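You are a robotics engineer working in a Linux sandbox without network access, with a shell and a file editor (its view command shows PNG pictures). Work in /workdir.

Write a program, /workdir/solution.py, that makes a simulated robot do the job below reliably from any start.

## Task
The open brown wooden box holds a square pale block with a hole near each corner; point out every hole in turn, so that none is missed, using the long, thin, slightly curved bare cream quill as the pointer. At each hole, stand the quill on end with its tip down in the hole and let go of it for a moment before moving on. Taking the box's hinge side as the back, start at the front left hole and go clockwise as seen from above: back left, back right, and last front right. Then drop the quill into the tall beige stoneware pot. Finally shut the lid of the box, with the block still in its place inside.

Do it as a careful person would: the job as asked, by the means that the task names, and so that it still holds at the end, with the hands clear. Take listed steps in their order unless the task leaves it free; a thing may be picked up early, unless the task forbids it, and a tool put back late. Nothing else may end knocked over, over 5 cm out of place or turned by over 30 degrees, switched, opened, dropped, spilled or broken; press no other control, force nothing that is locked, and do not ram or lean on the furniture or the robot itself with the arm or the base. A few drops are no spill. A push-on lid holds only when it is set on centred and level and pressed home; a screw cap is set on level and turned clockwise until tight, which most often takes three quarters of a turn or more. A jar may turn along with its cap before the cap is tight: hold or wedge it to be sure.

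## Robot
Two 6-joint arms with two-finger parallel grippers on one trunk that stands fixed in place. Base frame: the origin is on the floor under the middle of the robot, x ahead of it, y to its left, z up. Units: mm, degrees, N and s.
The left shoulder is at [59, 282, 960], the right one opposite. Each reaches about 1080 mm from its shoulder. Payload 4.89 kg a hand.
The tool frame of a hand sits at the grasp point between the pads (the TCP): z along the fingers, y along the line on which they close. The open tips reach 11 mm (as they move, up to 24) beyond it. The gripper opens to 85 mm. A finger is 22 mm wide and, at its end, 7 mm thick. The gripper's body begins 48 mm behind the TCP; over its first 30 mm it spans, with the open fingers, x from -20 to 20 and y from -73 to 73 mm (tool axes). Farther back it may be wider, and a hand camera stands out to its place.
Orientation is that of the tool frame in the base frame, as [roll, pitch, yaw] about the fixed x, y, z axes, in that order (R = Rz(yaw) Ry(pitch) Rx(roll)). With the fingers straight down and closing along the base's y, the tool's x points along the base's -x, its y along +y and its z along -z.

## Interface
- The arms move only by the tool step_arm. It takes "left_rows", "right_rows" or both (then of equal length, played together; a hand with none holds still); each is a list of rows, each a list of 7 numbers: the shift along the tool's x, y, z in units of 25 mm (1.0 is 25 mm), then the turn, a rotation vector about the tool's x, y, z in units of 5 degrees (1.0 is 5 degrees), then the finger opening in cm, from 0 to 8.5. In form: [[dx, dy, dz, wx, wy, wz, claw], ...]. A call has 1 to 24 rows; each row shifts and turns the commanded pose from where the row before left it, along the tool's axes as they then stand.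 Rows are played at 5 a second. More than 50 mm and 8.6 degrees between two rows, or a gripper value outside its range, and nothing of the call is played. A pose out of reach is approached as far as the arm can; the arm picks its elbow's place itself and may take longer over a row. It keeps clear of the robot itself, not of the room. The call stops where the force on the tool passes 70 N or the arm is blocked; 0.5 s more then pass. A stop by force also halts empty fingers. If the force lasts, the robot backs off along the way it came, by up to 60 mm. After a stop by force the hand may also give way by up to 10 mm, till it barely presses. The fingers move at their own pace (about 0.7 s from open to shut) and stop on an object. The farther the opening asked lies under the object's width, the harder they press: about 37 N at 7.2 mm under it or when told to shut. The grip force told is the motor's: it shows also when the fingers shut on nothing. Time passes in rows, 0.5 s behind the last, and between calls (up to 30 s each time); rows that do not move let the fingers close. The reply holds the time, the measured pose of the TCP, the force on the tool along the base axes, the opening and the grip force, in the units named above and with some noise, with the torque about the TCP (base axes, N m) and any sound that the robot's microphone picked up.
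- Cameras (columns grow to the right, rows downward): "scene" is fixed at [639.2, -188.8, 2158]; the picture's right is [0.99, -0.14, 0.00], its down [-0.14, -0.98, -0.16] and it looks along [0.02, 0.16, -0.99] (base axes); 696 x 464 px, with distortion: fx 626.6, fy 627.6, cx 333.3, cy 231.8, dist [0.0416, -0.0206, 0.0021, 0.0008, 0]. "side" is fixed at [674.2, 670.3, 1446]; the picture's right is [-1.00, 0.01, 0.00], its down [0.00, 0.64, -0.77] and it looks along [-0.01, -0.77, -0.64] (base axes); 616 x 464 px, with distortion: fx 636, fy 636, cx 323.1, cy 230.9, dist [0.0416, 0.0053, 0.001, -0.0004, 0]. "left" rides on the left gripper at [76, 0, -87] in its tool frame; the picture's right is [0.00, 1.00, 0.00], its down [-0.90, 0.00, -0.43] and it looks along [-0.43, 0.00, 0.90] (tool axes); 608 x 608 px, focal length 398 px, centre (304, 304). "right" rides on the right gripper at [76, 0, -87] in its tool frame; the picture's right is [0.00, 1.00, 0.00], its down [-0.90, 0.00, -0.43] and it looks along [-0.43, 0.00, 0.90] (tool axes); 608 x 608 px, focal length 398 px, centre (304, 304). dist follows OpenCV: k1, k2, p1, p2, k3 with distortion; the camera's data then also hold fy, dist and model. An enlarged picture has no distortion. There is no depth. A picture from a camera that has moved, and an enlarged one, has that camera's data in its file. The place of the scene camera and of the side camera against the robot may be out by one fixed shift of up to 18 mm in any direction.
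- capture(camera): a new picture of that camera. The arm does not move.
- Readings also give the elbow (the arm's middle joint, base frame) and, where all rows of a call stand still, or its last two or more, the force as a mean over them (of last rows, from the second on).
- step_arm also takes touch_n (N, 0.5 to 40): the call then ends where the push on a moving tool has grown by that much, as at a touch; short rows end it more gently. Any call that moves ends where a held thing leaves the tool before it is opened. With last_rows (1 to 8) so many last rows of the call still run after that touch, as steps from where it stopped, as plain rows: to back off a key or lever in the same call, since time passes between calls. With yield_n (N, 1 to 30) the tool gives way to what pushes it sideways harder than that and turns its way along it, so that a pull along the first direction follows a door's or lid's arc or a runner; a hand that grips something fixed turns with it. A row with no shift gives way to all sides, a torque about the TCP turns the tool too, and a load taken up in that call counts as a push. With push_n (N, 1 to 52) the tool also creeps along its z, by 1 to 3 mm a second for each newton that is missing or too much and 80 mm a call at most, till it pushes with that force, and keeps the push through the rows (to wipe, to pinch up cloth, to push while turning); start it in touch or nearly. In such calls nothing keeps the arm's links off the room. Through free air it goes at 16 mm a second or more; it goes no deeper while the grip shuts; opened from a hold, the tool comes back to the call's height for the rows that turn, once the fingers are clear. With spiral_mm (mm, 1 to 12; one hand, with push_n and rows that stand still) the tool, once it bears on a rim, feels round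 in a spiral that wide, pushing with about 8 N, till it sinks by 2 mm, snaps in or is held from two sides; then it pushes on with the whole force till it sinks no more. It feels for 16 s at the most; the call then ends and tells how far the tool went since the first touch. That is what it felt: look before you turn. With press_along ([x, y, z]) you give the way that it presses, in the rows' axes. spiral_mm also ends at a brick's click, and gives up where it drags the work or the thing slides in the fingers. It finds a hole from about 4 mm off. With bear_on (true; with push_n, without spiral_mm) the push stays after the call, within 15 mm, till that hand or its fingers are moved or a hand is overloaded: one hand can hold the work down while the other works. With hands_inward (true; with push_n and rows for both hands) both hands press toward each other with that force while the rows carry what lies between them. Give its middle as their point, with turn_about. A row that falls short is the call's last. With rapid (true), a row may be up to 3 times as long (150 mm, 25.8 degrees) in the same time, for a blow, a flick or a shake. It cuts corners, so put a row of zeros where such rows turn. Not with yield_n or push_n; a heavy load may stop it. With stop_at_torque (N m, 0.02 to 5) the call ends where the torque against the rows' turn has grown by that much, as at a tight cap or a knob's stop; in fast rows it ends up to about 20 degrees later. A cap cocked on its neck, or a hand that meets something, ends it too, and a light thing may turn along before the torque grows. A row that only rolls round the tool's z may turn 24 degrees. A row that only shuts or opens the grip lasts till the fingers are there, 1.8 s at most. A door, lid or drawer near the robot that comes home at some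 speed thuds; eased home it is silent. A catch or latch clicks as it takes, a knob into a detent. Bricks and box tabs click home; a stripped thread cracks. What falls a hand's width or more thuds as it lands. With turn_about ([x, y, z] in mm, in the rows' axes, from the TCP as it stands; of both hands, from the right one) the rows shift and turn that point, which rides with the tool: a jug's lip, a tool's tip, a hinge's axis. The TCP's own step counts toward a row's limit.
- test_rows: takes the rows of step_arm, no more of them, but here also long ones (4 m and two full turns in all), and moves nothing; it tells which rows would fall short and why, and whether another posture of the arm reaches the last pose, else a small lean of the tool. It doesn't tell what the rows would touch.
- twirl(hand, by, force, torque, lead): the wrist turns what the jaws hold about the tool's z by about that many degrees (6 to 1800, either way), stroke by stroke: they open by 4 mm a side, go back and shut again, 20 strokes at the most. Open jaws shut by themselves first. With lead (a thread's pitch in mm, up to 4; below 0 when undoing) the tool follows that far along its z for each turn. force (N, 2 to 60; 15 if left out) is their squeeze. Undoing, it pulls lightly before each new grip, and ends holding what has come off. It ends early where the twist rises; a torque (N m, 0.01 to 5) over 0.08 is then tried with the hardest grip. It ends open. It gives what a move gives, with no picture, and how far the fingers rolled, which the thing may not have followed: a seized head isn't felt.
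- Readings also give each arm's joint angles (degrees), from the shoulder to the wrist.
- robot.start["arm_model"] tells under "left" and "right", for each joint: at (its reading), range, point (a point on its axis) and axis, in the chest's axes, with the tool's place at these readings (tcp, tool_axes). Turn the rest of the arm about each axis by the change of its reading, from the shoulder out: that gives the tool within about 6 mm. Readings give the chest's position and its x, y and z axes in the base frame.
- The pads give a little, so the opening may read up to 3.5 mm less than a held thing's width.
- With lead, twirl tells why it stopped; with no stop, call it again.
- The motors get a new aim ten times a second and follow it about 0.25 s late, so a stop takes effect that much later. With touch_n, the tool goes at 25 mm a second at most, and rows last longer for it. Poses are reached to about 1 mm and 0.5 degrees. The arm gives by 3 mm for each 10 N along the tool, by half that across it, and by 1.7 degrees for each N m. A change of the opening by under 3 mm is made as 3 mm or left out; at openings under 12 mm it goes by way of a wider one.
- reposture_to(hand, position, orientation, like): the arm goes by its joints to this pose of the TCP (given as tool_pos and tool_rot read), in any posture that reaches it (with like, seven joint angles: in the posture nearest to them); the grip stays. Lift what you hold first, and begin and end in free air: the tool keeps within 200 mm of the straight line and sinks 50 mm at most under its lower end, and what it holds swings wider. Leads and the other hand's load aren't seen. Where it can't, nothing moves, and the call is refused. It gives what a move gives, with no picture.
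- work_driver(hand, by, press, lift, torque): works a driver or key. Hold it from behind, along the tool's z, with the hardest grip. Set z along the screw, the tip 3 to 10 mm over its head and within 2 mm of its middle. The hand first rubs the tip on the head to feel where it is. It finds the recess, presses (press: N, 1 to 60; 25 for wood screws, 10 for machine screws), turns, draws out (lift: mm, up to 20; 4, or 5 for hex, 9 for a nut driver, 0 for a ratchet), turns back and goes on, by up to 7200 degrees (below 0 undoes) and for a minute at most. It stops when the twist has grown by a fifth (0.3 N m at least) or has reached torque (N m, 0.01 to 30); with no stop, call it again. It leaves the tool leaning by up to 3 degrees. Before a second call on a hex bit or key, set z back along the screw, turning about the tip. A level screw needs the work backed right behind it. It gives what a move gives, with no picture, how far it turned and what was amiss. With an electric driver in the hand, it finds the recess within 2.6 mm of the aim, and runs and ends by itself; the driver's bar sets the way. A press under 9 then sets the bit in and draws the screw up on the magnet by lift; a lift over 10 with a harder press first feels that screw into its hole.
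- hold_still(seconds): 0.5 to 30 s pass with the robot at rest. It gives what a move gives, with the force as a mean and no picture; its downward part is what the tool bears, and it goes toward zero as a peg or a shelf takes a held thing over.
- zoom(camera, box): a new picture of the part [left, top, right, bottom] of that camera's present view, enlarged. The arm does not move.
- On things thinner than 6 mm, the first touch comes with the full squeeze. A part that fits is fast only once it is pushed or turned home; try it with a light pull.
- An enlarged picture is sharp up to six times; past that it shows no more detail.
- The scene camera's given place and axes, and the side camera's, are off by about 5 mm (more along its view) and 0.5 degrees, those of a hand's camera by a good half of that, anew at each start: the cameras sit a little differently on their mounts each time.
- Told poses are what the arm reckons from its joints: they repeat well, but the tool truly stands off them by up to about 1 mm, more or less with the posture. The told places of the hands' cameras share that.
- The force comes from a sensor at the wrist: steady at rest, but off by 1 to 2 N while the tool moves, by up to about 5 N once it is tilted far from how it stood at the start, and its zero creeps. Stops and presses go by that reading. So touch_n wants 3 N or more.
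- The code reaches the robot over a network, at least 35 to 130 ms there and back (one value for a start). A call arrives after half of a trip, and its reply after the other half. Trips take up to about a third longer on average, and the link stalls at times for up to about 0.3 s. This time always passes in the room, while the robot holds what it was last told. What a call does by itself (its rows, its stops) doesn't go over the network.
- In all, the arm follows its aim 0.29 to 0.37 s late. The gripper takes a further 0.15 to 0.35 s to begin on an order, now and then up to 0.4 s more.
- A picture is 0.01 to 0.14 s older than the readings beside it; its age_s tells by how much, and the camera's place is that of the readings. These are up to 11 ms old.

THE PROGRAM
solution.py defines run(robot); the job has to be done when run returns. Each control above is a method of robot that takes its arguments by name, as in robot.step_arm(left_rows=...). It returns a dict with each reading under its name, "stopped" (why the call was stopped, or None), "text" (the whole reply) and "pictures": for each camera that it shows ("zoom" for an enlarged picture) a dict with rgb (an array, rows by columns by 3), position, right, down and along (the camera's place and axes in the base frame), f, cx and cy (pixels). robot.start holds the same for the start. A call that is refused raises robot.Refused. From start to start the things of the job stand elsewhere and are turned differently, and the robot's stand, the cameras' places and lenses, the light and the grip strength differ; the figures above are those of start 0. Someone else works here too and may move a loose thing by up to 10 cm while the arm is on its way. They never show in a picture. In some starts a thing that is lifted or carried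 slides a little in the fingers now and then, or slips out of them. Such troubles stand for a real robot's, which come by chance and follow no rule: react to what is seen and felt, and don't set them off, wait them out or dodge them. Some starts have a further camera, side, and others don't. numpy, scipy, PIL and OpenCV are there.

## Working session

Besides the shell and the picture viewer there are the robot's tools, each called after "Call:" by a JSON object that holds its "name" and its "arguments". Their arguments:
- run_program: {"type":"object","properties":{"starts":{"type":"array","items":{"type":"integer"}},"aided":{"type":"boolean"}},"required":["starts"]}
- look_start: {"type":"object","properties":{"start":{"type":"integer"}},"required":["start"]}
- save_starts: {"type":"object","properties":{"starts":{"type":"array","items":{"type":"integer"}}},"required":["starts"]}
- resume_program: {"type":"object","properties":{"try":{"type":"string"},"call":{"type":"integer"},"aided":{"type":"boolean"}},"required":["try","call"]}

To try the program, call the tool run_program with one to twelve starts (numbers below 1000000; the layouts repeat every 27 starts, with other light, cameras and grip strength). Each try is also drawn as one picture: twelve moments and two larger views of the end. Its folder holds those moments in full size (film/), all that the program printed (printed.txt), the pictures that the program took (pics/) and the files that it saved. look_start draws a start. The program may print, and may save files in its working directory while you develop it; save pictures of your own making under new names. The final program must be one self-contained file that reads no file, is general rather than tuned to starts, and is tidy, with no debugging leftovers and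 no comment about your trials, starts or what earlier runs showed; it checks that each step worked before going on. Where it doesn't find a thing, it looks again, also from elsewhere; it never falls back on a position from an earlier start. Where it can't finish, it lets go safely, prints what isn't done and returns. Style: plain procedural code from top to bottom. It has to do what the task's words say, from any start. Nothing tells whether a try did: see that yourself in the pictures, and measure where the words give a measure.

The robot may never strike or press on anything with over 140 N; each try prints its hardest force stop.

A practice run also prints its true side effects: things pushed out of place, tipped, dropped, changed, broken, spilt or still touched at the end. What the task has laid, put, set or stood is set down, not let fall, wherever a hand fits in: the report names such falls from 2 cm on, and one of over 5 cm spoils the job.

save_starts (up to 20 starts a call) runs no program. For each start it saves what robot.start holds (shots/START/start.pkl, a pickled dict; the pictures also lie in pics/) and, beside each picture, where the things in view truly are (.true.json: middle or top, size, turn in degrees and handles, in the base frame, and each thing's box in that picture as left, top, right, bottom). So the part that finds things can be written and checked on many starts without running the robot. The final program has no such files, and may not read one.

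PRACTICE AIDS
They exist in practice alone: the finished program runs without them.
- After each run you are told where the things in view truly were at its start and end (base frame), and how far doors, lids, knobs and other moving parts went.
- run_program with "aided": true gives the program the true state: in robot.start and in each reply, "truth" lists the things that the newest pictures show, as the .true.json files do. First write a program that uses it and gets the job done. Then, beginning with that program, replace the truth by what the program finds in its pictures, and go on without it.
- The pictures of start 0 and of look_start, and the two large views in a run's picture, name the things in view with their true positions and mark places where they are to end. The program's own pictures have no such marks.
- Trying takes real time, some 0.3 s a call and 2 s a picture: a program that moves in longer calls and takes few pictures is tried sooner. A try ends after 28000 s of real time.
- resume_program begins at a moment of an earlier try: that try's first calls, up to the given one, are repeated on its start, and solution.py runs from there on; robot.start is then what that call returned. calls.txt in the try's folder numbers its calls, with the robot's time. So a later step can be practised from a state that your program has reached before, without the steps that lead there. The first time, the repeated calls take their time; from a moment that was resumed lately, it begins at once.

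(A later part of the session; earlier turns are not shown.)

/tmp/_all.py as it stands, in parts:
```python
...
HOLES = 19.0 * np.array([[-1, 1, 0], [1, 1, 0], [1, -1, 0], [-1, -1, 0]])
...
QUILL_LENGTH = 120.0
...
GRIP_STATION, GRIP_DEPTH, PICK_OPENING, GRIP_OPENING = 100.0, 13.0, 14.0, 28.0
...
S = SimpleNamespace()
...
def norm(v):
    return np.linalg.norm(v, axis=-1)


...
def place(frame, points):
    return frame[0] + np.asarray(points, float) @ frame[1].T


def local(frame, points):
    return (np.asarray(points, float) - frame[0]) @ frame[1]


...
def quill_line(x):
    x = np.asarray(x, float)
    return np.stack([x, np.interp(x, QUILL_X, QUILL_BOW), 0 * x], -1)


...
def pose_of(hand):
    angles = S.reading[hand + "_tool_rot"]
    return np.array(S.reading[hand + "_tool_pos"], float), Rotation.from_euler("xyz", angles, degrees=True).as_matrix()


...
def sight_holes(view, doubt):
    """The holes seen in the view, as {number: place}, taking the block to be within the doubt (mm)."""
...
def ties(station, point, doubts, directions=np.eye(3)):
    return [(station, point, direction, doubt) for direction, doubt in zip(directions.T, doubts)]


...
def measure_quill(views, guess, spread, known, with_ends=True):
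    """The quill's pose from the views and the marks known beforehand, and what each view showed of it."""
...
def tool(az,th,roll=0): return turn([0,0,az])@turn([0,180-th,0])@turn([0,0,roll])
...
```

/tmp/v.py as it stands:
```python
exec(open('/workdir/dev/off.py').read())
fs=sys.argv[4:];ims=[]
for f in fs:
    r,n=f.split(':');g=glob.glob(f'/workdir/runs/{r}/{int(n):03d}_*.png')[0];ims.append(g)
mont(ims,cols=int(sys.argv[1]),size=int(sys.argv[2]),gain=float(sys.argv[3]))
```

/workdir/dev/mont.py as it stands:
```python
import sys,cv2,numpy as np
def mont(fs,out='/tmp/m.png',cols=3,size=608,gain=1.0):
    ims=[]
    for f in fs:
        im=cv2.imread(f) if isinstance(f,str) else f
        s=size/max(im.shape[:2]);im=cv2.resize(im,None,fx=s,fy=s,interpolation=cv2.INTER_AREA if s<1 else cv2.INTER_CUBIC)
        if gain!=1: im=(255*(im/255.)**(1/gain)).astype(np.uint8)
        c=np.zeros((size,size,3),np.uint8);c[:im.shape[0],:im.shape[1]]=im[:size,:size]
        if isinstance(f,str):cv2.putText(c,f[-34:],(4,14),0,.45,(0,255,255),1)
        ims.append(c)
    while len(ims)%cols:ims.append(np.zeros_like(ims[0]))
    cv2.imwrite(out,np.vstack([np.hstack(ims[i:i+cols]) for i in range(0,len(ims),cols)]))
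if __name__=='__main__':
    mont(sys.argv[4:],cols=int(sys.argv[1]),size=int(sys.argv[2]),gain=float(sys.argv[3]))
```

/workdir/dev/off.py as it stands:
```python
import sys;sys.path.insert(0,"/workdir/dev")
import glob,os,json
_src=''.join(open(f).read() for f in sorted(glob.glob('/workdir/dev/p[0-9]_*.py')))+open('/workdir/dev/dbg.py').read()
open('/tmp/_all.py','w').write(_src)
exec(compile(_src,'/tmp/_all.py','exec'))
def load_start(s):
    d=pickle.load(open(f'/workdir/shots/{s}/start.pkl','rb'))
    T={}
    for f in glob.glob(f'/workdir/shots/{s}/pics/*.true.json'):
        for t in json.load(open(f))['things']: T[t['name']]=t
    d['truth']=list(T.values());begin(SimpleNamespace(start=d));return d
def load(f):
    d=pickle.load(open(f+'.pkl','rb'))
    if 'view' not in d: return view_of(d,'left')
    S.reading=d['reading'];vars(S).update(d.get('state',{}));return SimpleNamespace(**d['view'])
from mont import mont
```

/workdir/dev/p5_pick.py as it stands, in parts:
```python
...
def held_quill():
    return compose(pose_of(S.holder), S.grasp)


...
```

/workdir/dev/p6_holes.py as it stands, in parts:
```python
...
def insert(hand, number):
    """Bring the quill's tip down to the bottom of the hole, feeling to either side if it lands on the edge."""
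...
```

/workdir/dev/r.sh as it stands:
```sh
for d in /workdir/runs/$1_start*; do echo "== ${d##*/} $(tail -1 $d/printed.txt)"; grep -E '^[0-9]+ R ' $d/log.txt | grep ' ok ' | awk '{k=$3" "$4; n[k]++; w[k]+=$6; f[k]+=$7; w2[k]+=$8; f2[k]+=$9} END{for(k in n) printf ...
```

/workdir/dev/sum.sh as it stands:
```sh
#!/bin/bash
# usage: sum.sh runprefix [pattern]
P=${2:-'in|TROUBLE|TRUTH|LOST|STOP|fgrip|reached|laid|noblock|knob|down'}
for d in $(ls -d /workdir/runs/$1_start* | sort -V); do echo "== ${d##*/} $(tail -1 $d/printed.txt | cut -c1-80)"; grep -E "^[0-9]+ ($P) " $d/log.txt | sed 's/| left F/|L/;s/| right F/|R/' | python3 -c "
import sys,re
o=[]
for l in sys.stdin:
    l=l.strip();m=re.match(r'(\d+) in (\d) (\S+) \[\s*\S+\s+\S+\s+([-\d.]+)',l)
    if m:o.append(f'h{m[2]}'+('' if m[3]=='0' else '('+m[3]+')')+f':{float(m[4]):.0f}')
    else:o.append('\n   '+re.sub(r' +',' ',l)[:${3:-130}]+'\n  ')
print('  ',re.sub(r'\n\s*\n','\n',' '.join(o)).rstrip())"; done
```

Call:
{"name": "run_program", "arguments": {"starts": [1092,1100,1105,1103,1093,1095,1097,1106,1107,1108,1109,1110], "aided": true}}

```text
start 1092: the program ran to its end; ended at 581 s after 282 calls; force stops 0; side effects: none; picture: runs/027_start1092/film.png
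truly, at the start (base frame, mm): curved long quill middle [743.0, 23.0, 762.0], turned -166.0 degrees; first jig hole top [861.0, 269.0, 771.0], turned -90.0 degrees; third jig hole top [899.0, 269.0, 771.0], turned -90.0 degrees; fourth jig hole top [899.0, 231.0, 771.0], turned -90.0 degrees; second jig hole top [861.0, 231.0, 771.0], turned -90.0 degrees; stoneware feather pot middle [784.0, -150.0, 822.0], turned -41.0 degrees; chair box lid middle [932.0, 250.0, 882.0], turned to 92.1 degrees (shut 0.0, open 105.0)
truly, at the end (base frame, mm): curved long quill middle [782.0, -165.0, 823.0], turned -107.0 degrees; first jig hole top [858.0, 267.0, 771.0], turned -89.0 degrees; third jig hole top [896.0, 268.0, 771.0], turned -89.0 degrees; fourth jig hole top [897.0, 230.0, 771.0], turned -89.0 degrees; second jig hole top [859.0, 229.0, 771.0], turned -89.0 degrees; stoneware feather pot middle [784.0, -150.0, 822.0], turned -41.0 degrees; chair box lid middle [873.0, 249.0, 835.0], turned to -0.0 degrees (shut 0.0, open 105.0)
truly, parts that move: chair box lid turns from 0 (shut) to 105 (open) degrees: 92.1 at the start, -0 to 93.3 on the way, -0 at the end
Trouble: the quill has left the fingers
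Trouble: the quill has left the fingers
Done.

start 1100: the program ran to its end; ended at 590 s after 293 calls; force stops 0; side effects: none; picture: runs/027_start1100/film.png
truly, at the start (base frame, mm): curved long quill middle [760.0, -193.0, 762.0], turned 79.0 degrees; first jig hole top [811.0, 219.0, 771.0], turned -90.0 degrees; third jig hole top [849.0, 219.0, 771.0], turned -90.0 degrees; fourth jig hole top [849.0, 181.0, 771.0], turned -90.0 degrees; second jig hole top [811.0, 181.0, 771.0], turned -90.0 degrees; stoneware feather pot middle [821.0, -373.0, 822.0], turned 41.0 degrees; chair box lid middle [882.0, 200.0, 882.0], turned to 92.1 degrees (shut 0.0, open 105.0)
truly, at the end (base frame, mm): curved long quill middle [807.0, -379.0, 823.0], turned -151.0 degrees; first jig hole top [805.0, 219.0, 771.0], turned -92.0 degrees; third jig hole top [843.0, 217.0, 771.0], turned -92.0 degrees; fourth jig hole top [842.0, 179.0, 771.0], turned -92.0 degrees; second jig hole top [804.0, 181.0, 771.0], turned -92.0 degrees; stoneware feather pot middle [821.0, -373.0, 822.0], turned 41.0 degrees; chair box lid middle [824.0, 200.0, 835.0], turned to -0.0 degrees (shut 0.0, open 105.0)
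truly, parts that move: chair box lid turns from 0 (shut) to 105 (open) degrees: 92.1 at the start, 0 to 93.3 on the way, -0 at the end
Trouble: the quill has left the fingers
Trouble: no hand can get at the fallen quill
Trouble: the quill has left the fingers
Done.

start 1105: the program ran to its end; ended at 410 s after 181 calls; force stops 0; side effects: none; picture: runs/027_start1105/film.png
truly, at the start (base frame, mm): curved long quill middle [689.0, -204.0, 762.0], turned -173.0 degrees; first jig hole top [761.0, 219.0, 771.0], turned -90.0 degrees; third jig hole top [799.0, 219.0, 771.0], turned -90.0 degrees; fourth jig hole top [799.0, 181.0, 771.0], turned -90.0 degrees; second jig hole top [761.0, 181.0, 771.0], turned -90.0 degrees; stoneware feather pot middle [675.0, -120.0, 822.0], turned 76.0 degrees; chair box lid middle [832.0, 200.0, 882.0], turned to 92.1 degrees (shut 0.0, open 105.0); wooden chair box middle [780.0, 200.0, 795.0], turned -90.0 degrees; four-hole leg jig middle [780.0, 200.0, 774.0], turned -90.0 degrees
truly, at the end (base frame, mm): curved long quill middle [660.0, -113.0, 823.0], turned 149.0 degrees; first jig hole top [756.0, 222.0, 771.0], turned -88.0 degrees; third jig hole top [794.0, 224.0, 771.0], turned -88.0 degrees; fourth jig hole top [796.0, 186.0, 771.0], turned -88.0 degrees; second jig hole top [758.0, 185.0, 771.0], turned -88.0 degrees; stoneware feather pot middle [675.0, -120.0, 822.0], turned 76.0 degrees; chair box lid middle [773.0, 201.0, 835.0], turned to -0.0 degrees (shut 0.0, open 105.0)
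truly, parts that move: chair box lid turns from 0 (shut) to 105 (open) degrees: 92.1 at the start, -0 to 93 on the way, -0 at the end
Done.

start 1103: the program ran to its end; ended at 383 s after 189 calls; force stops 0; side effects: none; picture: runs/027_start1103/film.png
truly, at the start (base frame, mm): curved long quill middle [712.0, 99.0, 762.0], turned -55.0 degrees; first jig hole top [811.0, 219.0, 771.0], turned -90.0 degrees; third jig hole top [849.0, 219.0, 771.0], turned -90.0 degrees; fourth jig hole top [849.0, 181.0, 771.0], turned -90.0 degrees; second jig hole top [811.0, 181.0, 771.0], turned -90.0 degrees; stoneware feather pot middle [785.0, -356.0, 822.0], turned 154.0 degrees; chair box lid middle [882.0, 200.0, 882.0], turned to 92.1 degrees (shut 0.0, open 105.0)
truly, at the end (base frame, mm): curved long quill middle [769.0, -362.0, 823.0], turned -156.0 degrees; first jig hole top [807.0, 219.0, 771.0], turned -88.0 degrees; third jig hole top [845.0, 220.0, 771.0], turned -88.0 degrees; fourth jig hole top [846.0, 182.0, 771.0], turned -88.0 degrees; second jig hole top [808.0, 181.0, 771.0], turned -88.0 degrees; stoneware feather pot middle [785.0, -356.0, 822.0], turned 154.0 degrees; chair box lid middle [822.0, 199.0, 835.0], turned to -0.0 degrees (shut 0.0, open 105.0)
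truly, parts that move: chair box lid turns from 0 (shut) to 105 (open) degrees: 92.1 at the start, -0 to 93.1 on the way, -0 at the end; vice jaw slides from 0 (shut) to 12 (open) mm: 0 at the start, 0 to 0 on the way, 0 at the end
Done.

start 1093: the program ran to its end; ended at 384 s after 185 calls; force stops 0; side effects: none; picture: runs/027_start1093/film.png
truly, at the start (base frame, mm): curved long quill middle [778.0, 14.0, 762.0], turned -34.0 degrees; first jig hole top [861.0, 219.0, 771.0], turned -90.0 degrees; third jig hole top [899.0, 219.0, 771.0], turned -90.0 degrees; fourth jig hole top [899.0, 181.0, 771.0], turned -90.0 degrees; second jig hole top [861.0, 181.0, 771.0], turned -90.0 degrees; stoneware feather pot middle [796.0, -381.0, 822.0], turned 107.0 degrees; chair box lid middle [932.0, 200.0, 882.0], turned to 92.1 degrees (shut 0.0, open 105.0)
truly, at the end (base frame, mm): curved long quill middle [787.0, -394.0, 823.0], turned -114.0 degrees; first jig hole top [858.0, 222.0, 771.0], turned -92.0 degrees; third jig hole top [896.0, 220.0, 771.0], turned -92.0 degrees; fourth jig hole top [895.0, 182.0, 771.0], turned -92.0 degrees; second jig hole top [857.0, 184.0, 771.0], turned -92.0 degrees; stoneware feather pot middle [796.0, -381.0, 822.0], turned 107.0 degrees; chair box lid middle [873.0, 199.0, 835.0], turned to -0.0 degrees (shut 0.0, open 105.0)
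truly, parts that move: chair box lid turns from 0 (shut) to 105 (open) degrees: 92.1 at the start, -0 to 93 on the way, -0 at the end
Trouble: a pose is out of reach
Done.

start 1095: the program ran to its end; ended at 167 s after 89 calls; force stops 0; side effects: none; picture: runs/027_start1095/film.png
truly, at the start (base frame, mm): curved long quill middle [712.0, 139.0, 762.0], turned 29.0 degrees; first jig hole top [811.0, 169.0, 771.0], turned -90.0 degrees; third jig hole top [849.0, 169.0, 771.0], turned -90.0 degrees; fourth jig hole top [849.0, 131.0, 771.0], turned -90.0 degrees; second jig hole top [811.0, 131.0, 771.0], turned -90.0 degrees; stoneware feather pot middle [785.0, -69.0, 822.0], turned -116.0 degrees; chair box lid middle [882.0, 150.0, 882.0], turned to 92.1 degrees (shut 0.0, open 105.0)
truly, at the end (base frame, mm): curved long quill middle [769.0, 282.0, 762.0], turned 47.0 degrees; first jig hole top [811.0, 169.0, 771.0], turned -90.0 degrees; third jig hole top [849.0, 169.0, 771.0], turned -90.0 degrees; fourth jig hole top [849.0, 131.0, 771.0], turned -90.0 degrees; second jig hole top [811.0, 131.0, 771.0], turned -90.0 degrees; stoneware feather pot middle [785.0, -69.0, 822.0], turned -116.0 degrees; chair box lid middle [882.0, 150.0, 882.0], turned to 92.1 degrees (shut 0.0, open 105.0)
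truly, parts that move: chair box lid turns from 0 (shut) to 105 (open) degrees: 92.1 at the start, 92.1 to 92.1 on the way, 92.1 at the end
Trouble: there is no free place to lay the quill
Trouble: there is no free place to lay the quill
Trouble: there is no free place to lay the quill
Not done (there is no free place to lay the quill): pointing out the front left hole, pointing out the back left hole, pointing out the back right hole, pointing out the front right hole, dropping the quill into the pot, shutting the lid.

start 1097: the program ran to its end; ended at 404 s after 203 calls; force stops 0; side effects: none; picture: runs/027_start1097/film.png
truly, at the start (base frame, mm): curved long quill middle [638.0, -176.0, 762.0], turned 78.0 degrees; first jig hole top [761.0, 219.0, 771.0], turned -90.0 degrees; third jig hole top [799.0, 219.0, 771.0], turned -90.0 degrees; fourth jig hole top [799.0, 181.0, 771.0], turned -90.0 degrees; second jig hole top [761.0, 181.0, 771.0], turned -90.0 degrees; stoneware feather pot middle [751.0, 44.0, 822.0], turned 51.0 degrees; chair box lid middle [832.0, 200.0, 882.0], turned to 92.1 degrees (shut 0.0, open 105.0)
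truly, at the end (base frame, mm): curved long quill middle [735.0, 42.0, 823.0], turned -176.0 degrees; first jig hole top [758.0, 221.0, 771.0], turned -89.0 degrees; third jig hole top [796.0, 221.0, 771.0], turned -89.0 degrees; fourth jig hole top [797.0, 183.0, 771.0], turned -89.0 degrees; second jig hole top [759.0, 183.0, 771.0], turned -89.0 degrees; stoneware feather pot middle [751.0, 44.0, 822.0], turned 51.0 degrees; chair box lid middle [774.0, 200.0, 835.0], turned to -0.0 degrees (shut 0.0, open 105.0)
truly, parts that move: chair box lid turns from 0 (shut) to 105 (open) degrees: 92.1 at the start, -0 to 93.1 on the way, -0 at the end
Done.

start 1106: the program ran to its end; ended at 412 s after 195 calls; force stops 0; side effects: none; picture: runs/027_start1106/film.png
truly, at the start (base frame, mm): curved long quill middle [831.0, -66.0, 762.0], turned -121.0 degrees; first jig hole top [811.0, 269.0, 771.0], turned -90.0 degrees; third jig hole top [849.0, 269.0, 771.0], turned -90.0 degrees; fourth jig hole top [849.0, 231.0, 771.0], turned -90.0 degrees; second jig hole top [811.0, 231.0, 771.0], turned -90.0 degrees; stoneware feather pot middle [698.0, 42.0, 822.0], turned -125.0 degrees; chair box lid middle [882.0, 250.0, 882.0], turned to 92.1 degrees (shut 0.0, open 105.0); wooden chair box middle [830.0, 250.0, 795.0], turned -90.0 degrees
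truly, at the end (base frame, mm): curved long quill middle [680.0, 41.0, 823.0], turned -177.0 degrees; first jig hole top [805.0, 273.0, 771.0], turned -89.0 degrees; third jig hole top [843.0, 274.0, 771.0], turned -89.0 degrees; fourth jig hole top [844.0, 236.0, 771.0], turned -89.0 degrees; second jig hole top [806.0, 235.0, 771.0], turned -89.0 degrees; stoneware feather pot middle [697.0, 43.0, 822.0], turned -122.0 degrees; chair box lid middle [821.0, 251.0, 835.0], turned to -0.0 degrees (shut 0.0, open 105.0)
truly, parts that move: chair box lid turns from 0 (shut) to 105 (open) degrees: 92.1 at the start, -0 to 93.1 on the way, -0 at the end
Done.

start 1107: the program ran to its end; ended at 401 s after 209 calls; force stops 0; side effects: none; picture: runs/027_start1107/film.png
truly, at the start (base frame, mm): curved long quill middle [716.0, 117.0, 762.0], turned -86.0 degrees; first jig hole top [811.0, 169.0, 771.0], turned -90.0 degrees; third jig hole top [849.0, 169.0, 771.0], turned -90.0 degrees; fourth jig hole top [849.0, 131.0, 771.0], turned -90.0 degrees; second jig hole top [811.0, 131.0, 771.0], turned -90.0 degrees; stoneware feather pot middle [830.0, -304.0, 822.0], turned -6.0 degrees; chair box lid middle [882.0, 150.0, 882.0], turned to 92.1 degrees (shut 0.0, open 105.0)
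truly, at the end (base frame, mm): curved long quill middle [814.0, -310.0, 823.0], turned -162.0 degrees; first jig hole top [808.0, 171.0, 771.0], turned -91.0 degrees; third jig hole top [846.0, 170.0, 771.0], turned -91.0 degrees; fourth jig hole top [846.0, 132.0, 771.0], turned -91.0 degrees; second jig hole top [808.0, 133.0, 771.0], turned -91.0 degrees; stoneware feather pot middle [830.0, -304.0, 822.0], turned -6.0 degrees; chair box lid middle [823.0, 151.0, 835.0], turned to -0.0 degrees (shut 0.0, open 105.0)
truly, parts that move: chair box lid turns from 0 (shut) to 105 (open) degrees: 92.1 at the start, 0 to 93.1 on the way, -0 at the end
Trouble: the quill is no longer where it was seen
Done.

start 1108: the program ran to its end; ended at 526 s after 289 calls; force stops 0; side effects: none; picture: runs/027_start1108/film.png
truly, at the start (base frame, mm): curved long quill middle [807.0, 91.0, 762.0], turned -81.0 degrees; first jig hole top [811.0, 269.0, 771.0], turned -90.0 degrees; third jig hole top [849.0, 269.0, 771.0], turned -90.0 degrees; fourth jig hole top [849.0, 231.0, 771.0], turned -90.0 degrees; second jig hole top [811.0, 231.0, 771.0], turned -90.0 degrees; stoneware feather pot middle [778.0, -77.0, 822.0], turned -139.0 degrees; chair box lid middle [882.0, 250.0, 882.0], turned to 92.1 degrees (shut 0.0, open 105.0)
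truly, at the end (base frame, mm): curved long quill middle [762.0, -82.0, 823.0], turned -170.0 degrees; first jig hole top [807.0, 273.0, 771.0], turned -90.0 degrees; third jig hole top [845.0, 273.0, 771.0], turned -90.0 degrees; fourth jig hole top [845.0, 235.0, 771.0], turned -90.0 degrees; second jig hole top [807.0, 235.0, 771.0], turned -90.0 degrees; stoneware feather pot middle [778.0, -77.0, 822.0], turned -139.0 degrees; chair box lid middle [824.0, 250.0, 835.0], turned to -0.0 degrees (shut 0.0, open 105.0)
truly, parts that move: chair box lid turns from 0 (shut) to 105 (open) degrees: 92.1 at the start, -0 to 93 on the way, -0 at the end
Trouble: stopped in row 3 (left hand): the held thing left the tool; the commanded pose is now the measured one
Trouble: the fingers missed the quill
Trouble: the quill has left the fingers
Done.

start 1109: the program ran to its end; ended at 374 s after 177 calls; force stops 0; side effects: none; picture: runs/027_start1109/film.png
truly, at the start (base frame, mm): curved long quill middle [731.0, 15.0, 762.0], turned -76.0 degrees; first jig hole top [861.0, 219.0, 771.0], turned -90.0 degrees; third jig hole top [899.0, 219.0, 771.0], turned -90.0 degrees; fourth jig hole top [899.0, 181.0, 771.0], turned -90.0 degrees; second jig hole top [861.0, 181.0, 771.0], turned -90.0 degrees; stoneware feather pot middle [811.0, -158.0, 822.0], turned 138.0 degrees; chair box lid middle [932.0, 200.0, 882.0], turned to 92.1 degrees (shut 0.0, open 105.0)
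truly, at the end (base frame, mm): curved long quill middle [795.0, -154.0, 823.0], turned 156.0 degrees; first jig hole top [857.0, 222.0, 771.0], turned -90.0 degrees; third jig hole top [895.0, 222.0, 771.0], turned -90.0 degrees; fourth jig hole top [895.0, 184.0, 771.0], turned -90.0 degrees; second jig hole top [857.0, 184.0, 771.0], turned -90.0 degrees; stoneware feather pot middle [811.0, -158.0, 822.0], turned 138.0 degrees; chair box lid middle [872.0, 200.0, 835.0], turned to -0.0 degrees (shut 0.0, open 105.0)
truly, parts that move: chair box lid turns from 0 (shut) to 105 (open) degrees: 92.1 at the start, -0 to 93 on the way, -0 at the end
Done.

start 1110: the program ran to its end; ended at 380 s after 175 calls; force stops 0; side effects: none; picture: runs/027_start1110/film.png
truly, at the start (base frame, mm): curved long quill middle [770.0, -152.0, 762.0], turned -180.0 degrees; first jig hole top [761.0, 169.0, 771.0], turned -90.0 degrees; third jig hole top [799.0, 169.0, 771.0], turned -90.0 degrees; fourth jig hole top [799.0, 131.0, 771.0], turned -90.0 degrees; second jig hole top [761.0, 131.0, 771.0], turned -90.0 degrees; stoneware feather pot middle [799.0, -315.0, 822.0], turned 139.0 degrees; chair box lid middle [832.0, 150.0, 882.0], turned to 92.1 degrees (shut 0.0, open 105.0)
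truly, at the end (base frame, mm): curved long quill middle [785.0, -308.0, 823.0], turned 145.0 degrees; first jig hole top [759.0, 174.0, 771.0], turned -89.0 degrees; third jig hole top [797.0, 175.0, 771.0], turned -89.0 degrees; fourth jig hole top [798.0, 137.0, 771.0], turned -89.0 degrees; second jig hole top [760.0, 136.0, 771.0], turned -89.0 degrees; stoneware feather pot middle [799.0, -315.0, 822.0], turned 139.0 degrees; chair box lid middle [774.0, 150.0, 835.0], turned to -0.0 degrees (shut 0.0, open 105.0)
truly, parts that move: chair box lid turns from 0 (shut) to 105 (open) degrees: 92.1 at the start, -0 to 93 on the way, -0 at the end
Done.
```

```bash
cd /workdir; dev/sum.sh 027 'in|TROUBLE|TRUTH|LOST|fgrip|reached|laid|noblock|tips|grip' 150
```

```text
== 027_start1092 Done.
   
   124 grip left (100.0, 20, 0)
   161 tips [-0.04 2.14]
   h0:-0 h0(1.6):-0 h0(-1.6):-0 
   192 tips [-0.06 2.6 ]
   h0(-9.5):-0 h0:-8 h1:-13 h2:-12 
   291 LOST left stopped in row 11 (left hand): the held thing left the tool; the commanded pose is now the measured one [ 17.3 -18.86 12.18] [-0.1 0.06 
   291 TROUBLE point_out the quill has left the fingers
   291 TRUTH ([856.0, 239.0, 819.0], 170.0, 76)
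   308 fgrip 9.15 left [-58.83 -9.43 85.38] [-0.21 0.4 -0.89] [-0.91 0.26 0.33]
   330 reached [-0.09 1.17 -3.78] |L [0.2, 0.1, 1.6] w 14.0 0.0
   347 laid [ 0.2 0.04 -0.1 ] [856.39 119.55 769.83] |L [0.0, -0.7, 1.5] w 3.2 25.4
   355 grip right (100.0, 20, 0)
   385 LOST right stopped in row 8 (right hand): the held thing left the tool; the commanded pose is now the measured one [ 35.59 -138.37 47.03] [-0.98 0
   385 TROUBLE point_out the quill has left the fingers
   385 TRUTH ([857.0, 133.0, 762.0], 157.0, 180)
   403 grip left (110, 25, 0)
   445 tips [-0.87 0.88]
   h3:-12
== 027_start1093 Done.
   
   122 grip right (100.0, 20, 0)
   160 tips [-1.53 -3.1 ]
   h0:-11 h1:-12 
   221 TROUBLE point_out a pose is out of reach
   221 TRUTH ([893.0, 220.0, 858.0], 170.0, 93)
   h2:-13 h3:-12
== 027_start1095 Not done (there is no free place to lay the quill): pointing out the front left 
   
   108 grip left (60, 0, 0)
   123 grip left (60, 0, 0)
   138 TROUBLE point_out there is no free place to lay the quill
   138 TRUTH ([708.0, 223.0, 831.0], 7.0, 0)
   143 TROUBLE point_out there is no free place to lay the quill
   143 TRUTH ([708.0, 223.0, 831.0], 7.0, 0)
   147 TROUBLE point_out there is no free place to lay the quill
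   147 TRUTH ([708.0, 223.0, 831.0], 7.0, 0)
   158 laid [ 0.24 -0.07 0.14] [768.38 283.55 761.96] |L [0.0, 0.4, 0.5] w 4.4 19.3
== 027_start1097 Done.
   
   105 grip left (100.0, 20, 0)
   147 tips [0.41 3.64]
   h0:-12 h1:-12 h2:-12 h3:0 h3(1.6):0 h3(-1.6):-0 
   264 tips [-2.16 0.74]
   h3(9.5):-0 h3:-12
== 027_start1100 Done.
   
   130 grip left (100.0, 20, 0)
   163 LOST left stopped in row 15 (left hand): the held thing left the tool; the commanded pose is now the measured one [ -52.09 -103.45 78.27] [0.28 0.
   163 TROUBLE point_out the quill has left the fingers
   163 TRUTH ([824.0, 87.0, 764.0], 22.0, 90)
   189 TROUBLE point_out no hand can get at the fallen quill
   189 TRUTH ([824.0, 87.0, 764.0], 22.0, 90)
   207 grip left (10, 0, 0)
   236 laid [ 0.5 -0.52 -0.96] [766.06 57.45 761.96] |L [0.2, -0.1, 0.2] w 3.3 30.5
   250 grip right (100.0, 20, 0)
   286 tips [-13.38 -17.97]
   h0:2 h0(1.6):0 h0(-1.6):-13 h1:-12 h2:-12 h3:-11 
   425 LOST right stopped in row 15 (right hand): the held thing left the tool; the commanded pose is now the measured one [-18.66 -19.34 15.85] [ 0.04 -
   425 TROUBLE drop_in_pot the quill has left the fingers
   425 TRUTH ([794.0, 177.0, 829.0], -171.0, 88)
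== 027_start1103 Done.
   
   115 grip left (100.0, 20, 0)
   146 tips [-0.07 1.68]
   h0:-11 h1:-0 h1(1.6):-12 h2:-0 h2(1.6):-0 h2(-1.6):-12 h3:-13
== 027_start1105 Done.
   
   128 grip left (100.0, 20, 0)
   178 tips [0.93 3.15]
   h0:-11 h1:-13 h2:-12 h3:-13
== 027_start1106 Done.
   
   107 grip right (100.0, 20, 0)
   148 tips [ 0.93 -2.65]
   h0:-11 h1:-12 h2:-12 h3:-0 h3(1.6):-0 h3(-1.6):-12
== 027_start1107 Done.
   
   119 grip left (100.0, 26, 0)
   130 TROUBLE point_out the quill is no longer where it was seen
   130 TRUTH ([680.0, 81.0, 762.0], -86.0, 0)
   141 grip left (100.0, 20, 0)
   171 tips [0.93 2.64]
   h0:-12 h1:-1 h1(1.6):-1 h1(-1.6):-13 h2:-13 h3:-11
== 027_start1108 Done.
   
   123 grip left (100.0, 15, 6)
   139 TROUBLE point_out stopped in row 3 (left hand): the held thing left the tool; the commanded pose is now the measured one
   139 TRUTH ([806.0, 91.0, 762.0], -81.0, 0)
   143 grip left (100.0, 15, 6)
   166 TROUBLE point_out the fingers missed the quill
   166 TRUTH ([814.0, 93.0, 762.0], -82.0, 0)
   176 grip left (116, 0, 0)
   201 laid [-0.26 0.08 0.49] [814.68 92.62 761.98] |L [0.2, 0.7, 0.9] w 2.4 36.0
   210 grip left (100.0, 20, 0)
   229 LOST left stopped in row 10 (left hand): the held thing left the tool; the commanded pose is now the measured one [-13.26 -19.77 79.72] [-0.19 -0.
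   229 TROUBLE point_out the quill has left the fingers
   229 TRUTH ([817.0, 126.0, 762.0], -27.0, 0)
   270 grip left (100, 0, 0)
   281 grip left (100.0, 15, 0)
   309 tips [-0.12 3.65]
   h0:-12 h1:-12 h2:-13 h3:-12
== 027_start1109 Done.
   
   120 grip left (100.0, 20, 0)
   153 tips [0.44 2.66]
   h0:-12 h1:-12 h2:-12 h3:-12
== 027_start1110 Done.
   
   116 grip left (100.0, 20, 0)
   151 tips [0.45 3.61]
   h0:-12 h1:-12 h2:-12 h3:-13
```

```bash
cd /workdir; cat > /tmp/g2.py <<'E'
import sys;sys.path.insert(0,'/workdir/dev')
from off import *
import re
load_start(0)
for d in sorted(glob.glob('/workdir/runs/027_start*')):
    L=open(d+'/log.txt').read().split('\n')
    for n,l in enumerate(L):
        m=re.match(r'(\d+) grasp (\d+) (\d+) ',l)
        if not m or ' in ' not in L[n+1]: continue
        a=load(f'{d}/{m[2]}_grasp');b=load(f'{d}/{m[3]}_grasp')
        g=held_quill();hand=S.holder;tool=pose_of(hand)
        stations = np.arange(QUILL_LENGTH)
        station = stations[norm(place(S.grasp, quill_line(stations)) - [0, 0, GRIP_DEPTH + 5]).argmin()]
        pinched=place(tool, place(S.grasp, quill_line(station)) * [1, 0, 1])
        known = ties(station, pinched, [6, 2, 6], tool[1])
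        q0,_=measure_quill([a,b],g,(10,2,4,0),known,False)
        q1,tr=measure_quill([a,b],g,(10,2,4,0),known+[(station,pinched,g[1][:,0],1.)],False)
        print(d[-4:],m[2],hand[0],'new-old',q1[0]-q0[0],'moved',q1[0]-g[0],'low',[round(float(t.stations.min())) for t in tr],'bias',round(S.bias[hand],1),re.sub(' +',' ',L[n+1][4:36]))
E
python3 /tmp/g2.py
```

```text
1092 027 l new-old [-0.01  0.02  0.01] moved [-0.47  0.56 -0.03] low [26, 2] bias 0.0 in 0 0 [ 0.58 -0.63 -0.38] | lef
1092 029 l new-old [0.   0.   0.01] moved [ 0.    0.23 -0.02] low [26, 2] bias 0.0 in 0 1.6 [-0.5 2.49 -0.31] | l
1092 031 l new-old [0.02 0.02 0.01] moved [-0.21  0.41 -0.02] low [26, 2] bias 0.0 in 0 -1.6 [-0.27 -1.68 -0.16] | 
1092 035 l new-old [-0.01 -0.02 -0.03] moved [-0.64  0.51 -0.  ] low [26, 2] bias 0.0 in 0 -9.5 [-0.73 -8.83 -0.21] | 
1092 039 l new-old [0.02 0.01 0.05] moved [-0.37  0.68 -0.01] low [2, 2] bias 0.0 in 1 0 [ 0.65 0.94 -12.66] | 
1092 043 l new-old [0.12 0.   0.03] moved [ 0.15  0.81 -0.01] low [2, 3] bias 0.0 in 2 0 [ 0.83 -1.29 -12.36] | 
1092 066 l new-old [0.03 0.02 0.37] moved [-0.68  0.26 -0.09] low [22, 20] bias 0.0 in 3 0 [ 1.36 0.04 -12.36] | 
1093 028 r new-old [-0.07 -0.03  0.26] moved [ 1.2   0.87 -0.07] low [25, 2] bias 0.0 in 0 0 [ -0.22 0.2 -10.9 ] | 
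1093 032 r new-old [0.04 0.01 0.13] moved [-1.94  1.01 -0.  ] low [2, 2] bias 0.0 in 1 0 [ 0.08 -0.33 -12.1 ] | 
1093 039 r new-old [ 0.01 -0.02  0.08] moved [-0.51  2.92 -0.  ] low [2, 2] bias 0.0 in 2 0 [ -0.29 -0.46 -12.55] | 
1093 043 r new-old [-0.   -0.05  0.02] moved [ 1.53 -0.67  0.11] low [18, 2] bias 0.0 in 3 0 [ 0.88 1.34 -12.28] | 
1097 030 l new-old [-0.01 -0.01  0.04] moved [ 1.    0.54 -0.05] low [27, 2] bias 0.0 in 0 0 [ -0.49 -0.36 -11.65] | 
1097 034 l new-old [ 0.02 -0.    0.13] moved [-0.78  0.7  -0.01] low [2, 2] bias 0.0 in 1 0 [ 0.41 -0.48 -12.19] | 
1097 038 l new-old [-0.01 -0.    0.03] moved [-0.2   0.85 -0.02] low [2, 2] bias 0.0 in 2 0 [ 0.5 -1.5 -11.66] | 
1097 042 l new-old [ 0.03 -0.03  0.07] moved [ 1.21  0.91 -0.01] low [18, 2] bias 0.0 in 3 0 [0.63 0.33 0.47] | left F
1097 044 l new-old [-0.   -0.01  0.08] moved [ 0.31  0.18 -0.03] low [17, 2] bias 0.0 in 3 1.6 [-0.28 1.56 0.08] | l
1097 046 l new-old [-0.03  0.    0.06] moved [-0.18 -0.01 -0.02] low [18, 2] bias 0.0 in 3 -1.6 [ 0.15 -2.16 -0.02] | 
1097 050 l new-old [ 0.01 -0.02  0.1 ] moved [ 0.06  0.11 -0.05] low [17, 2] bias 0.0 in 3 9.5 [-0.3 9.69 -0.02] | l
1100 056 r new-old [0.02 0.08 0.12] moved [0.83 0.2  0.01] low [24, 6] bias 0.0 in 0 0 [0.05 0.13 1.95] | right 
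1100 058 r new-old [ 0.01 -0.02  0.12] moved [-0.41 -0.24 -0.04] low [24, 3] bias 0.0 in 0 1.6 [-0.05 2.22 0.36] | r
1100 060 r new-old [0.02 0.01 0.12] moved [-0.3   0.06 -0.05] low [25, 2] bias 0.0 in 0 -1.6 [ 0.36 -2.3 -12.61]
1100 064 r new-old [ 0.   -0.01  0.04] moved [-1.01 -2.5  -0.02] low [2, 2] bias -1.6 in 1 0 [ -0.78 -2.68 -11.75] | 
1100 068 r new-old [-0.02 -0.    0.06] moved [ 0.37  0.78 -0.04] low [2, 2] bias -1.6 in 2 0 [ 0.1 -1.63 -11.57] | 
1100 072 r new-old [-0.    0.01 -0.05] moved [-0.07 -0.02 -0.02] low [19, 2] bias -1.6 in 3 0 [ 0.84 -1.16 -11.26] | 
1103 027 l new-old [-0.01  0.09 -0.41] moved [1.46 0.42 0.05] low [26, 2] bias 0.0 in 0 0 [ -0.32 -0.01 -11.46] | 
1103 031 l new-old [-0.05 -0.01 -0.02] moved [-0.17  0.75 -0.01] low [2, 2] bias 0.0 in 1 0 [ 0.76 -0.06 -0.19] | lef
1103 033 l new-old [ 0.04  0.02 -0.15] moved [0.11 0.   0.03] low [2, 2] bias 0.0 in 1 1.6 [ 0.6 0.54 -12.05] 
1103 037 l new-old [ 0.    0.   -0.17] moved [ 1.41  0.97 -0.02] low [2, 2] bias 1.6 in 2 0 [ 0.79 1.33 -0.23] | lef
1103 039 l new-old [ 0.   -0.02 -0.18] moved [ 0.03 -0.02  0.03] low [2, 2] bias 1.6 in 2 1.6 [-0.12 2.71 -0.45] | l
1103 041 l new-old [ 0.05  0.01 -0.18] moved [-0.19 -0.02  0.04] low [2, 2] bias 1.6 in 2 -1.6 [ 0.05 -0.37 -12.2 ]
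1103 045 l new-old [ 0.01 -0.02 -0.19] moved [ 0.25  0.48 -0.02] low [15, 2] bias 0.0 in 3 0 [ -0.28 0.4 -12.69] | 
1105 030 l new-old [ 0.   -0.01  0.05] moved [ 0.85  0.54 -0.06] low [28, 2] bias 0.0 in 0 0 [ -0.88 0.05 -11.42] | 
1105 034 l new-old [-0.02 -0.02  0.15] moved [0.42 1.15 0.  ] low [2, 2] bias 0.0 in 1 0 [ -0.5 0.46 -12.64] | 
1105 038 l new-old [0.01 0.   0.03] moved [ 0.41  1.44 -0.03] low [2, 3] bias 0.0 in 2 0 [ 1.07 0.67 -11.91] | 
1105 042 l new-old [-0.07  0.07  0.1 ] moved [ 1.13  1.3  -0.01] low [18, 4] bias 0.0 in 3 0 [ 0.01 -0.2 -12.52] | 
1106 026 r new-old [ 0.08 -0.09  0.34] moved [-0.05  0.18 -0.09] low [31, 5] bias 0.0 in 0 0 [ 0.39 -0.49 -10.87] | 
1106 030 r new-old [0.04 0.   0.44] moved [0.51 1.18 0.01] low [2, 2] bias 0.0 in 1 0 [ 0.08 0.85 -11.62] | 
1106 036 l new-old [ 0.   -0.02  0.26] moved [-0.97  0.73 -0.01] low [2, 4] bias 0.0 in 2 0 [ -0.61 0.04 -11.67] | 
1106 040 l new-old [-0.02 -0.03  0.28] moved [2.09 0.94 0.04] low [18, 4] bias 0.0 in 3 0 [ 0.04 0.52 -0.19] | lef
1106 042 l new-old [0.01 0.   0.21] moved [-0.   -0.   -0.07] low [16, 3] bias 0.0 in 3 1.6 [-0.12 1.43 -0.14] | l
1106 044 l new-old [ 0.   -0.03  0.21] moved [ 0.3  -0.06 -0.08] low [16, 2] bias 0.0 in 3 -1.6 [ -0.75 -2.55 -12.42]
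1107 043 l new-old [ 0.01 -0.04  0.1 ] moved [ 0.23  0.41 -0.05] low [26, 2] bias 0.0 in 0 0 [ 1.61 0.16 -11.54] | 
1107 047 l new-old [0.03 0.03 0.11] moved [ 0.23  0.62 -0.  ] low [2, 2] bias 0.0 in 1 0 [ 0.33 0.22 -0.73] | lef
1107 049 l new-old [-0.01 -0.01  0.18] moved [-0.14  0.01 -0.03] low [2, 2] bias 0.0 in 1 1.6 [ 0.34 1.45 -0.68] | l
1107 051 l new-old [0.01 0.   0.07] moved [ 0.25 -0.02 -0.04] low [2, 2] bias 0.0 in 1 -1.6 [ 0.28 -1.14 -12.92]
1107 055 l new-old [ 0.05 -0.01  0.17] moved [ 0.52  0.71 -0.  ] low [2, 4] bias -1.6 in 2 0 [ 1.09 -0.93 -12.55] | 
1107 059 l new-old [-0.04 -0.02  0.11] moved [ 1.15  1.39 -0.01] low [18, 2] bias -1.6 in 3 0 [ 0.24 -1.24 -11.13] | 
1108 069 l new-old [ 0.   -0.1   0.44] moved [ 0.81  0.52 -0.15] low [28, 2] bias 0.0 in 0 0 [ 0. 0.9 -11.86] | 
1108 073 l new-old [0.02 0.04 0.53] moved [-0.03  0.74  0.01] low [2, 2] bias 0.0 in 1 0 [ 1.15 -0.73 -12.11] | 
1108 077 l new-old [-0.   -0.05  0.56] moved [-0.69  1.3   0.  ] low [2, 5] bias 0.0 in 2 0 [ -1.46 0.74 -13.14] | 
1108 081 l new-old [ 0.02 -0.02  0.51] moved [0.85 1.41 0.03] low [17, 2] bias 0.0 in 3 0 [ 0.27 0.56 -12.26] | 
1109 027 l new-old [-0.   -0.05  0.15] moved [ 0.12  0.3  -0.07] low [27, 2] bias 0.0 in 0 0 [ 1.58 0.41 -11.54] | 
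1109 031 l new-old [-0.02 -0.02  0.24] moved [-0.58  0.47  0.01] low [2, 2] bias 0.0 in 1 0 [ 0.64 0.31 -11.98] | 
1109 035 l new-old [-0.06 -0.01  0.18] moved [ 0.29  1.05 -0.01] low [2, 2] bias 0.0 in 2 0 [ 1.01 0.32 -11.52] | 
1109 039 l new-old [-0.01 -0.03  0.15] moved [ 0.34  0.78 -0.01] low [16, 2] bias 0.0 in 3 0 [ 0.8 0.58 -12.11] | 
1110 027 l new-old [-0.   -0.01 -0.11] moved [ 0.63  0.45 -0.  ] low [26, 2] bias 0.0 in 0 0 [ 0.72 -0.71 -12.33] | 
1110 031 l new-old [ 0.03  0.03 -0.19] moved [-0.09  1.31 -0.03] low [2, 2] bias 0.0 in 1 0 [ 1.13 0.84 -12.28] | 
1110 035 l new-old [ 0.01  0.02 -0.21] moved [-0.62  1.09 -0.04] low [2, 3] bias 0.0 in 2 0 [ 0.41 0.68 -12.12] | 
1110 039 l new-old [ 0.02  0.05 -0.18] moved [ 1.16  1.4  -0.04] low [15, 2] bias 0.0 in 3 0 [ 1.2 1.46 -12.82] | 
```

```bash
cd /workdir; cat > /tmp/g3.py <<'E'
import sys;sys.path.insert(0,'/workdir/dev')
from off import *
import re
load_start(0)
for d in sorted(glob.glob('/workdir/runs/027_start*')+glob.glob('/workdir/runs/026_start1099')):
    L=open(d+'/log.txt').read().split('\n')
    for n,l in enumerate(L):
        m=re.match(r'(\d+) grasp (\d+) (\d+) ',l)
        if not m or ' in ' not in L[n+1]: continue
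        a=load(f'{d}/{m[2]}_grasp');b=load(f'{d}/{m[3]}_grasp')
        f=sight_holes(a,5);fb=sight_holes(b,5)
        o=np.array([local(S.block,p)-HOLES[k] for k,p in f.items()]).reshape(-1,3)[:,:2]
        print(d[-4:],m[2],S.holder[0],list(f),list(fb),o.mean(0) if len(o) else '',re.sub(' +',' ',L[n+1][4:36]))
E
python3 /tmp/g3.py 2>&1 | grep -v Warn; python3 /tmp/v.py 4 450 0.8 027_start1103:031 027_start1103:032 027_start1097:042 027_start1097:043 027_start1092:027 027_start1092:028 027_start1107:047 027_start1107:048
```

```text
1099 027 l [] [0, 1, 2, 3]  in 0 0 [ -0.46 -0.18 -11.75] | 
1099 031 l [1, 2] [0, 1, 2, 3] [-0.32  0.5 ] in 1 0 [ 0.54 -1.17 -0.17] | lef
1099 033 l [1, 2] [0, 1, 2, 3] [-0.25  0.32] in 1 1.6 [-0.4 1.86 -0.34] | l
1099 035 l [1, 2] [0, 1, 2, 3] [0.02 0.44] in 1 -1.6 [ -0.97 -0.73 -12.16]
1099 039 l [1, 2] [0, 1, 2, 3] [-0.07  0.44] in 2 0 [ -0.14 -2.53 -12.47] | 
1099 043 l [] [0, 1, 2, 3]  in 3 0 [ 0.05 -1.44 -0.6 ] | lef
1099 045 l [] [0, 1, 2, 3]  in 3 1.6 [ -1.4 -0.39 -12.55] 
1092 027 l [] [0, 1, 2, 3]  in 0 0 [ 0.58 -0.63 -0.38] | lef
1092 029 l [] [0, 1, 2, 3]  in 0 1.6 [-0.5 2.49 -0.31] | l
1092 031 l [] [0, 1, 2, 3]  in 0 -1.6 [-0.27 -1.68 -0.16] | 
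1092 035 l [] [0, 1, 2, 3]  in 0 -9.5 [-0.73 -8.83 -0.21] | 
1092 039 l [1, 2] [0, 1, 2, 3] [-0.56  0.85] in 1 0 [ 0.65 0.94 -12.66] | 
1092 043 l [1, 2] [0, 1, 2, 3] [-0.41  0.14] in 2 0 [ 0.83 -1.29 -12.36] | 
1092 066 l [] [0, 1, 2, 3]  in 3 0 [ 1.36 0.04 -12.36] | 
1093 028 r [] [0, 1, 2, 3]  in 0 0 [ -0.22 0.2 -10.9 ] | 
1093 032 r [1] [0, 1, 2, 3] [-0.08  1.64] in 1 0 [ 0.08 -0.33 -12.1 ] | 
1093 039 r [1, 2] [0, 1, 2, 3] [0.32 1.73] in 2 0 [ -0.29 -0.46 -12.55] | 
1093 043 r [] [0, 1, 2, 3]  in 3 0 [ 0.88 1.34 -12.28] | 
1097 030 l [] [0, 1, 2, 3]  in 0 0 [ -0.49 -0.36 -11.65] | 
1097 034 l [1, 2] [0, 1, 2, 3] [ 0.03 -0.52] in 1 0 [ 0.41 -0.48 -12.19] | 
1097 038 l [1, 2] [0, 1, 2, 3] [-0.23 -0.32] in 2 0 [ 0.5 -1.5 -11.66] | 
1097 042 l [] [0, 1, 2, 3]  in 3 0 [0.63 0.33 0.47] | left F
1097 044 l [] [0, 1, 2, 3]  in 3 1.6 [-0.28 1.56 0.08] | l
1097 046 l [] [0, 1, 2, 3]  in 3 -1.6 [ 0.15 -2.16 -0.02] | 
1097 050 l [] [0, 1, 2, 3]  in 3 9.5 [-0.3 9.69 -0.02] | l
1100 056 r [] [0, 1, 2, 3]  in 0 0 [0.05 0.13 1.95] | right 
1100 058 r [] [0, 1, 2, 3]  in 0 1.6 [-0.05 2.22 0.36] | r
1100 060 r [] [0, 1, 2, 3]  in 0 -1.6 [ 0.36 -2.3 -12.61]
1100 064 r [1] [0, 1, 2, 3] [ 0.27 -0.92] in 1 0 [ -0.78 -2.68 -11.75] | 
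1100 068 r [1, 2] [0, 1, 2, 3] [ 0.31 -1.26] in 2 0 [ 0.1 -1.63 -11.57] | 
1100 072 r [] [0, 1, 2, 3]  in 3 0 [ 0.84 -1.16 -11.26] | 
1103 027 l [] [0, 1, 2, 3]  in 0 0 [ -0.32 -0.01 -11.46] | 
1103 031 l [1, 2] [0, 1, 2, 3] [ 0.05 -0.1 ] in 1 0 [ 0.76 -0.06 -0.19] | lef
1103 033 l [1, 2] [0, 1, 2, 3] [-0.25 -0.19] in 1 1.6 [ 0.6 0.54 -12.05] 
1103 037 l [1, 2] [0, 1, 2, 3] [-0.37 -0.16] in 2 0 [ 0.79 1.33 -0.23] | lef
1103 039 l [1, 2] [0, 1, 2, 3] [-0.48 -0.21] in 2 1.6 [-0.12 2.71 -0.45] | l
1103 041 l [1, 2] [0, 1, 2, 3] [-0.25 -0.12] in 2 -1.6 [ 0.05 -0.37 -12.2 ]
1103 045 l [] [0, 1, 2, 3]  in 3 0 [ -0.28 0.4 -12.69] | 
1105 030 l [] [0, 1, 2, 3]  in 0 0 [ -0.88 0.05 -11.42] | 
1105 034 l [1, 2] [0, 1, 2, 3] [ 0.29 -0.16] in 1 0 [ -0.5 0.46 -12.64] | 
1105 038 l [1, 2] [0, 1, 2, 3] [ 0.74 -0.37] in 2 0 [ 1.07 0.67 -11.91] | 
1105 042 l [] [0, 1, 2, 3]  in 3 0 [ 0.01 -0.2 -12.52] | 
1106 026 r [] [0, 1, 2, 3]  in 0 0 [ 0.39 -0.49 -10.87] | 
1106 030 r [1] [0, 1, 2, 3] [1.31 0.02] in 1 0 [ 0.08 0.85 -11.62] | 
1106 036 l [1, 2] [0, 1, 2, 3] [ 0.34 -0.27] in 2 0 [ -0.61 0.04 -11.67] | 
1106 040 l [] [0, 1, 2, 3]  in 3 0 [ 0.04 0.52 -0.19] | lef
1106 042 l [] [0, 1, 2, 3]  in 3 1.6 [-0.12 1.43 -0.14] | l
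1106 044 l [] [0, 1, 2, 3]  in 3 -1.6 [ -0.75 -2.55 -12.42]
1107 043 l [] [0, 1, 2, 3]  in 0 0 [ 1.61 0.16 -11.54] | 
1107 047 l [1, 2] [0, 1, 2, 3] [ 0.37 -0.54] in 1 0 [ 0.33 0.22 -0.73] | lef
1107 049 l [1, 2] [0, 1, 2, 3] [ 0.5  -0.97] in 1 1.6 [ 0.34 1.45 -0.68] | l
1107 051 l [1, 2] [0, 1, 2, 3] [ 0.22 -0.41] in 1 -1.6 [ 0.28 -1.14 -12.92]
1107 055 l [1, 2] [0, 1, 2, 3] [ 0.16 -0.58] in 2 0 [ 1.09 -0.93 -12.55] | 
1107 059 l [] [0, 1, 2, 3]  in 3 0 [ 0.24 -1.24 -11.13] | 
1108 069 l [] [0, 1, 2, 3]  in 0 0 [ 0. 0.9 -11.86] | 
1108 073 l [1] [0, 1, 2, 3] [-1.06  0.4 ] in 1 0 [ 1.15 -0.73 -12.11] | 
1108 077 l [1, 2] [0, 1, 2, 3] [-0.05  0.27] in 2 0 [ -1.46 0.74 -13.14] | 
1108 081 l [] [0, 1, 2, 3]  in 3 0 [ 0.27 0.56 -12.26] | 
1109 027 l [] [0, 1, 2, 3]  in 0 0 [ 1.58 0.41 -11.54] | 
1109 031 l [1, 2] [0, 1, 2, 3] [0.15 0.21] in 1 0 [ 0.64 0.31 -11.98] | 
1109 035 l [1, 2] [0, 1, 2, 3] [0.52 0.3 ] in 2 0 [ 1.01 0.32 -11.52] | 
1109 039 l [] [0, 1, 2, 3]  in 3 0 [ 0.8 0.58 -12.11] | 
1110 027 l [] [0, 1, 2, 3]  in 0 0 [ 0.72 -0.71 -12.33] | 
1110 031 l [1, 2] [0, 1, 2, 3] [-0.93 -0.1 ] in 1 0 [ 1.13 0.84 -12.28] | 
1110 035 l [1, 2] [0, 1, 2, 3] [-1.01 -0.45] in 2 0 [ 0.41 0.68 -12.12] | 
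1110 039 l [] [0, 1, 2, 3]  in 3 0 [ 1.2 1.46 -12.82] | 
```

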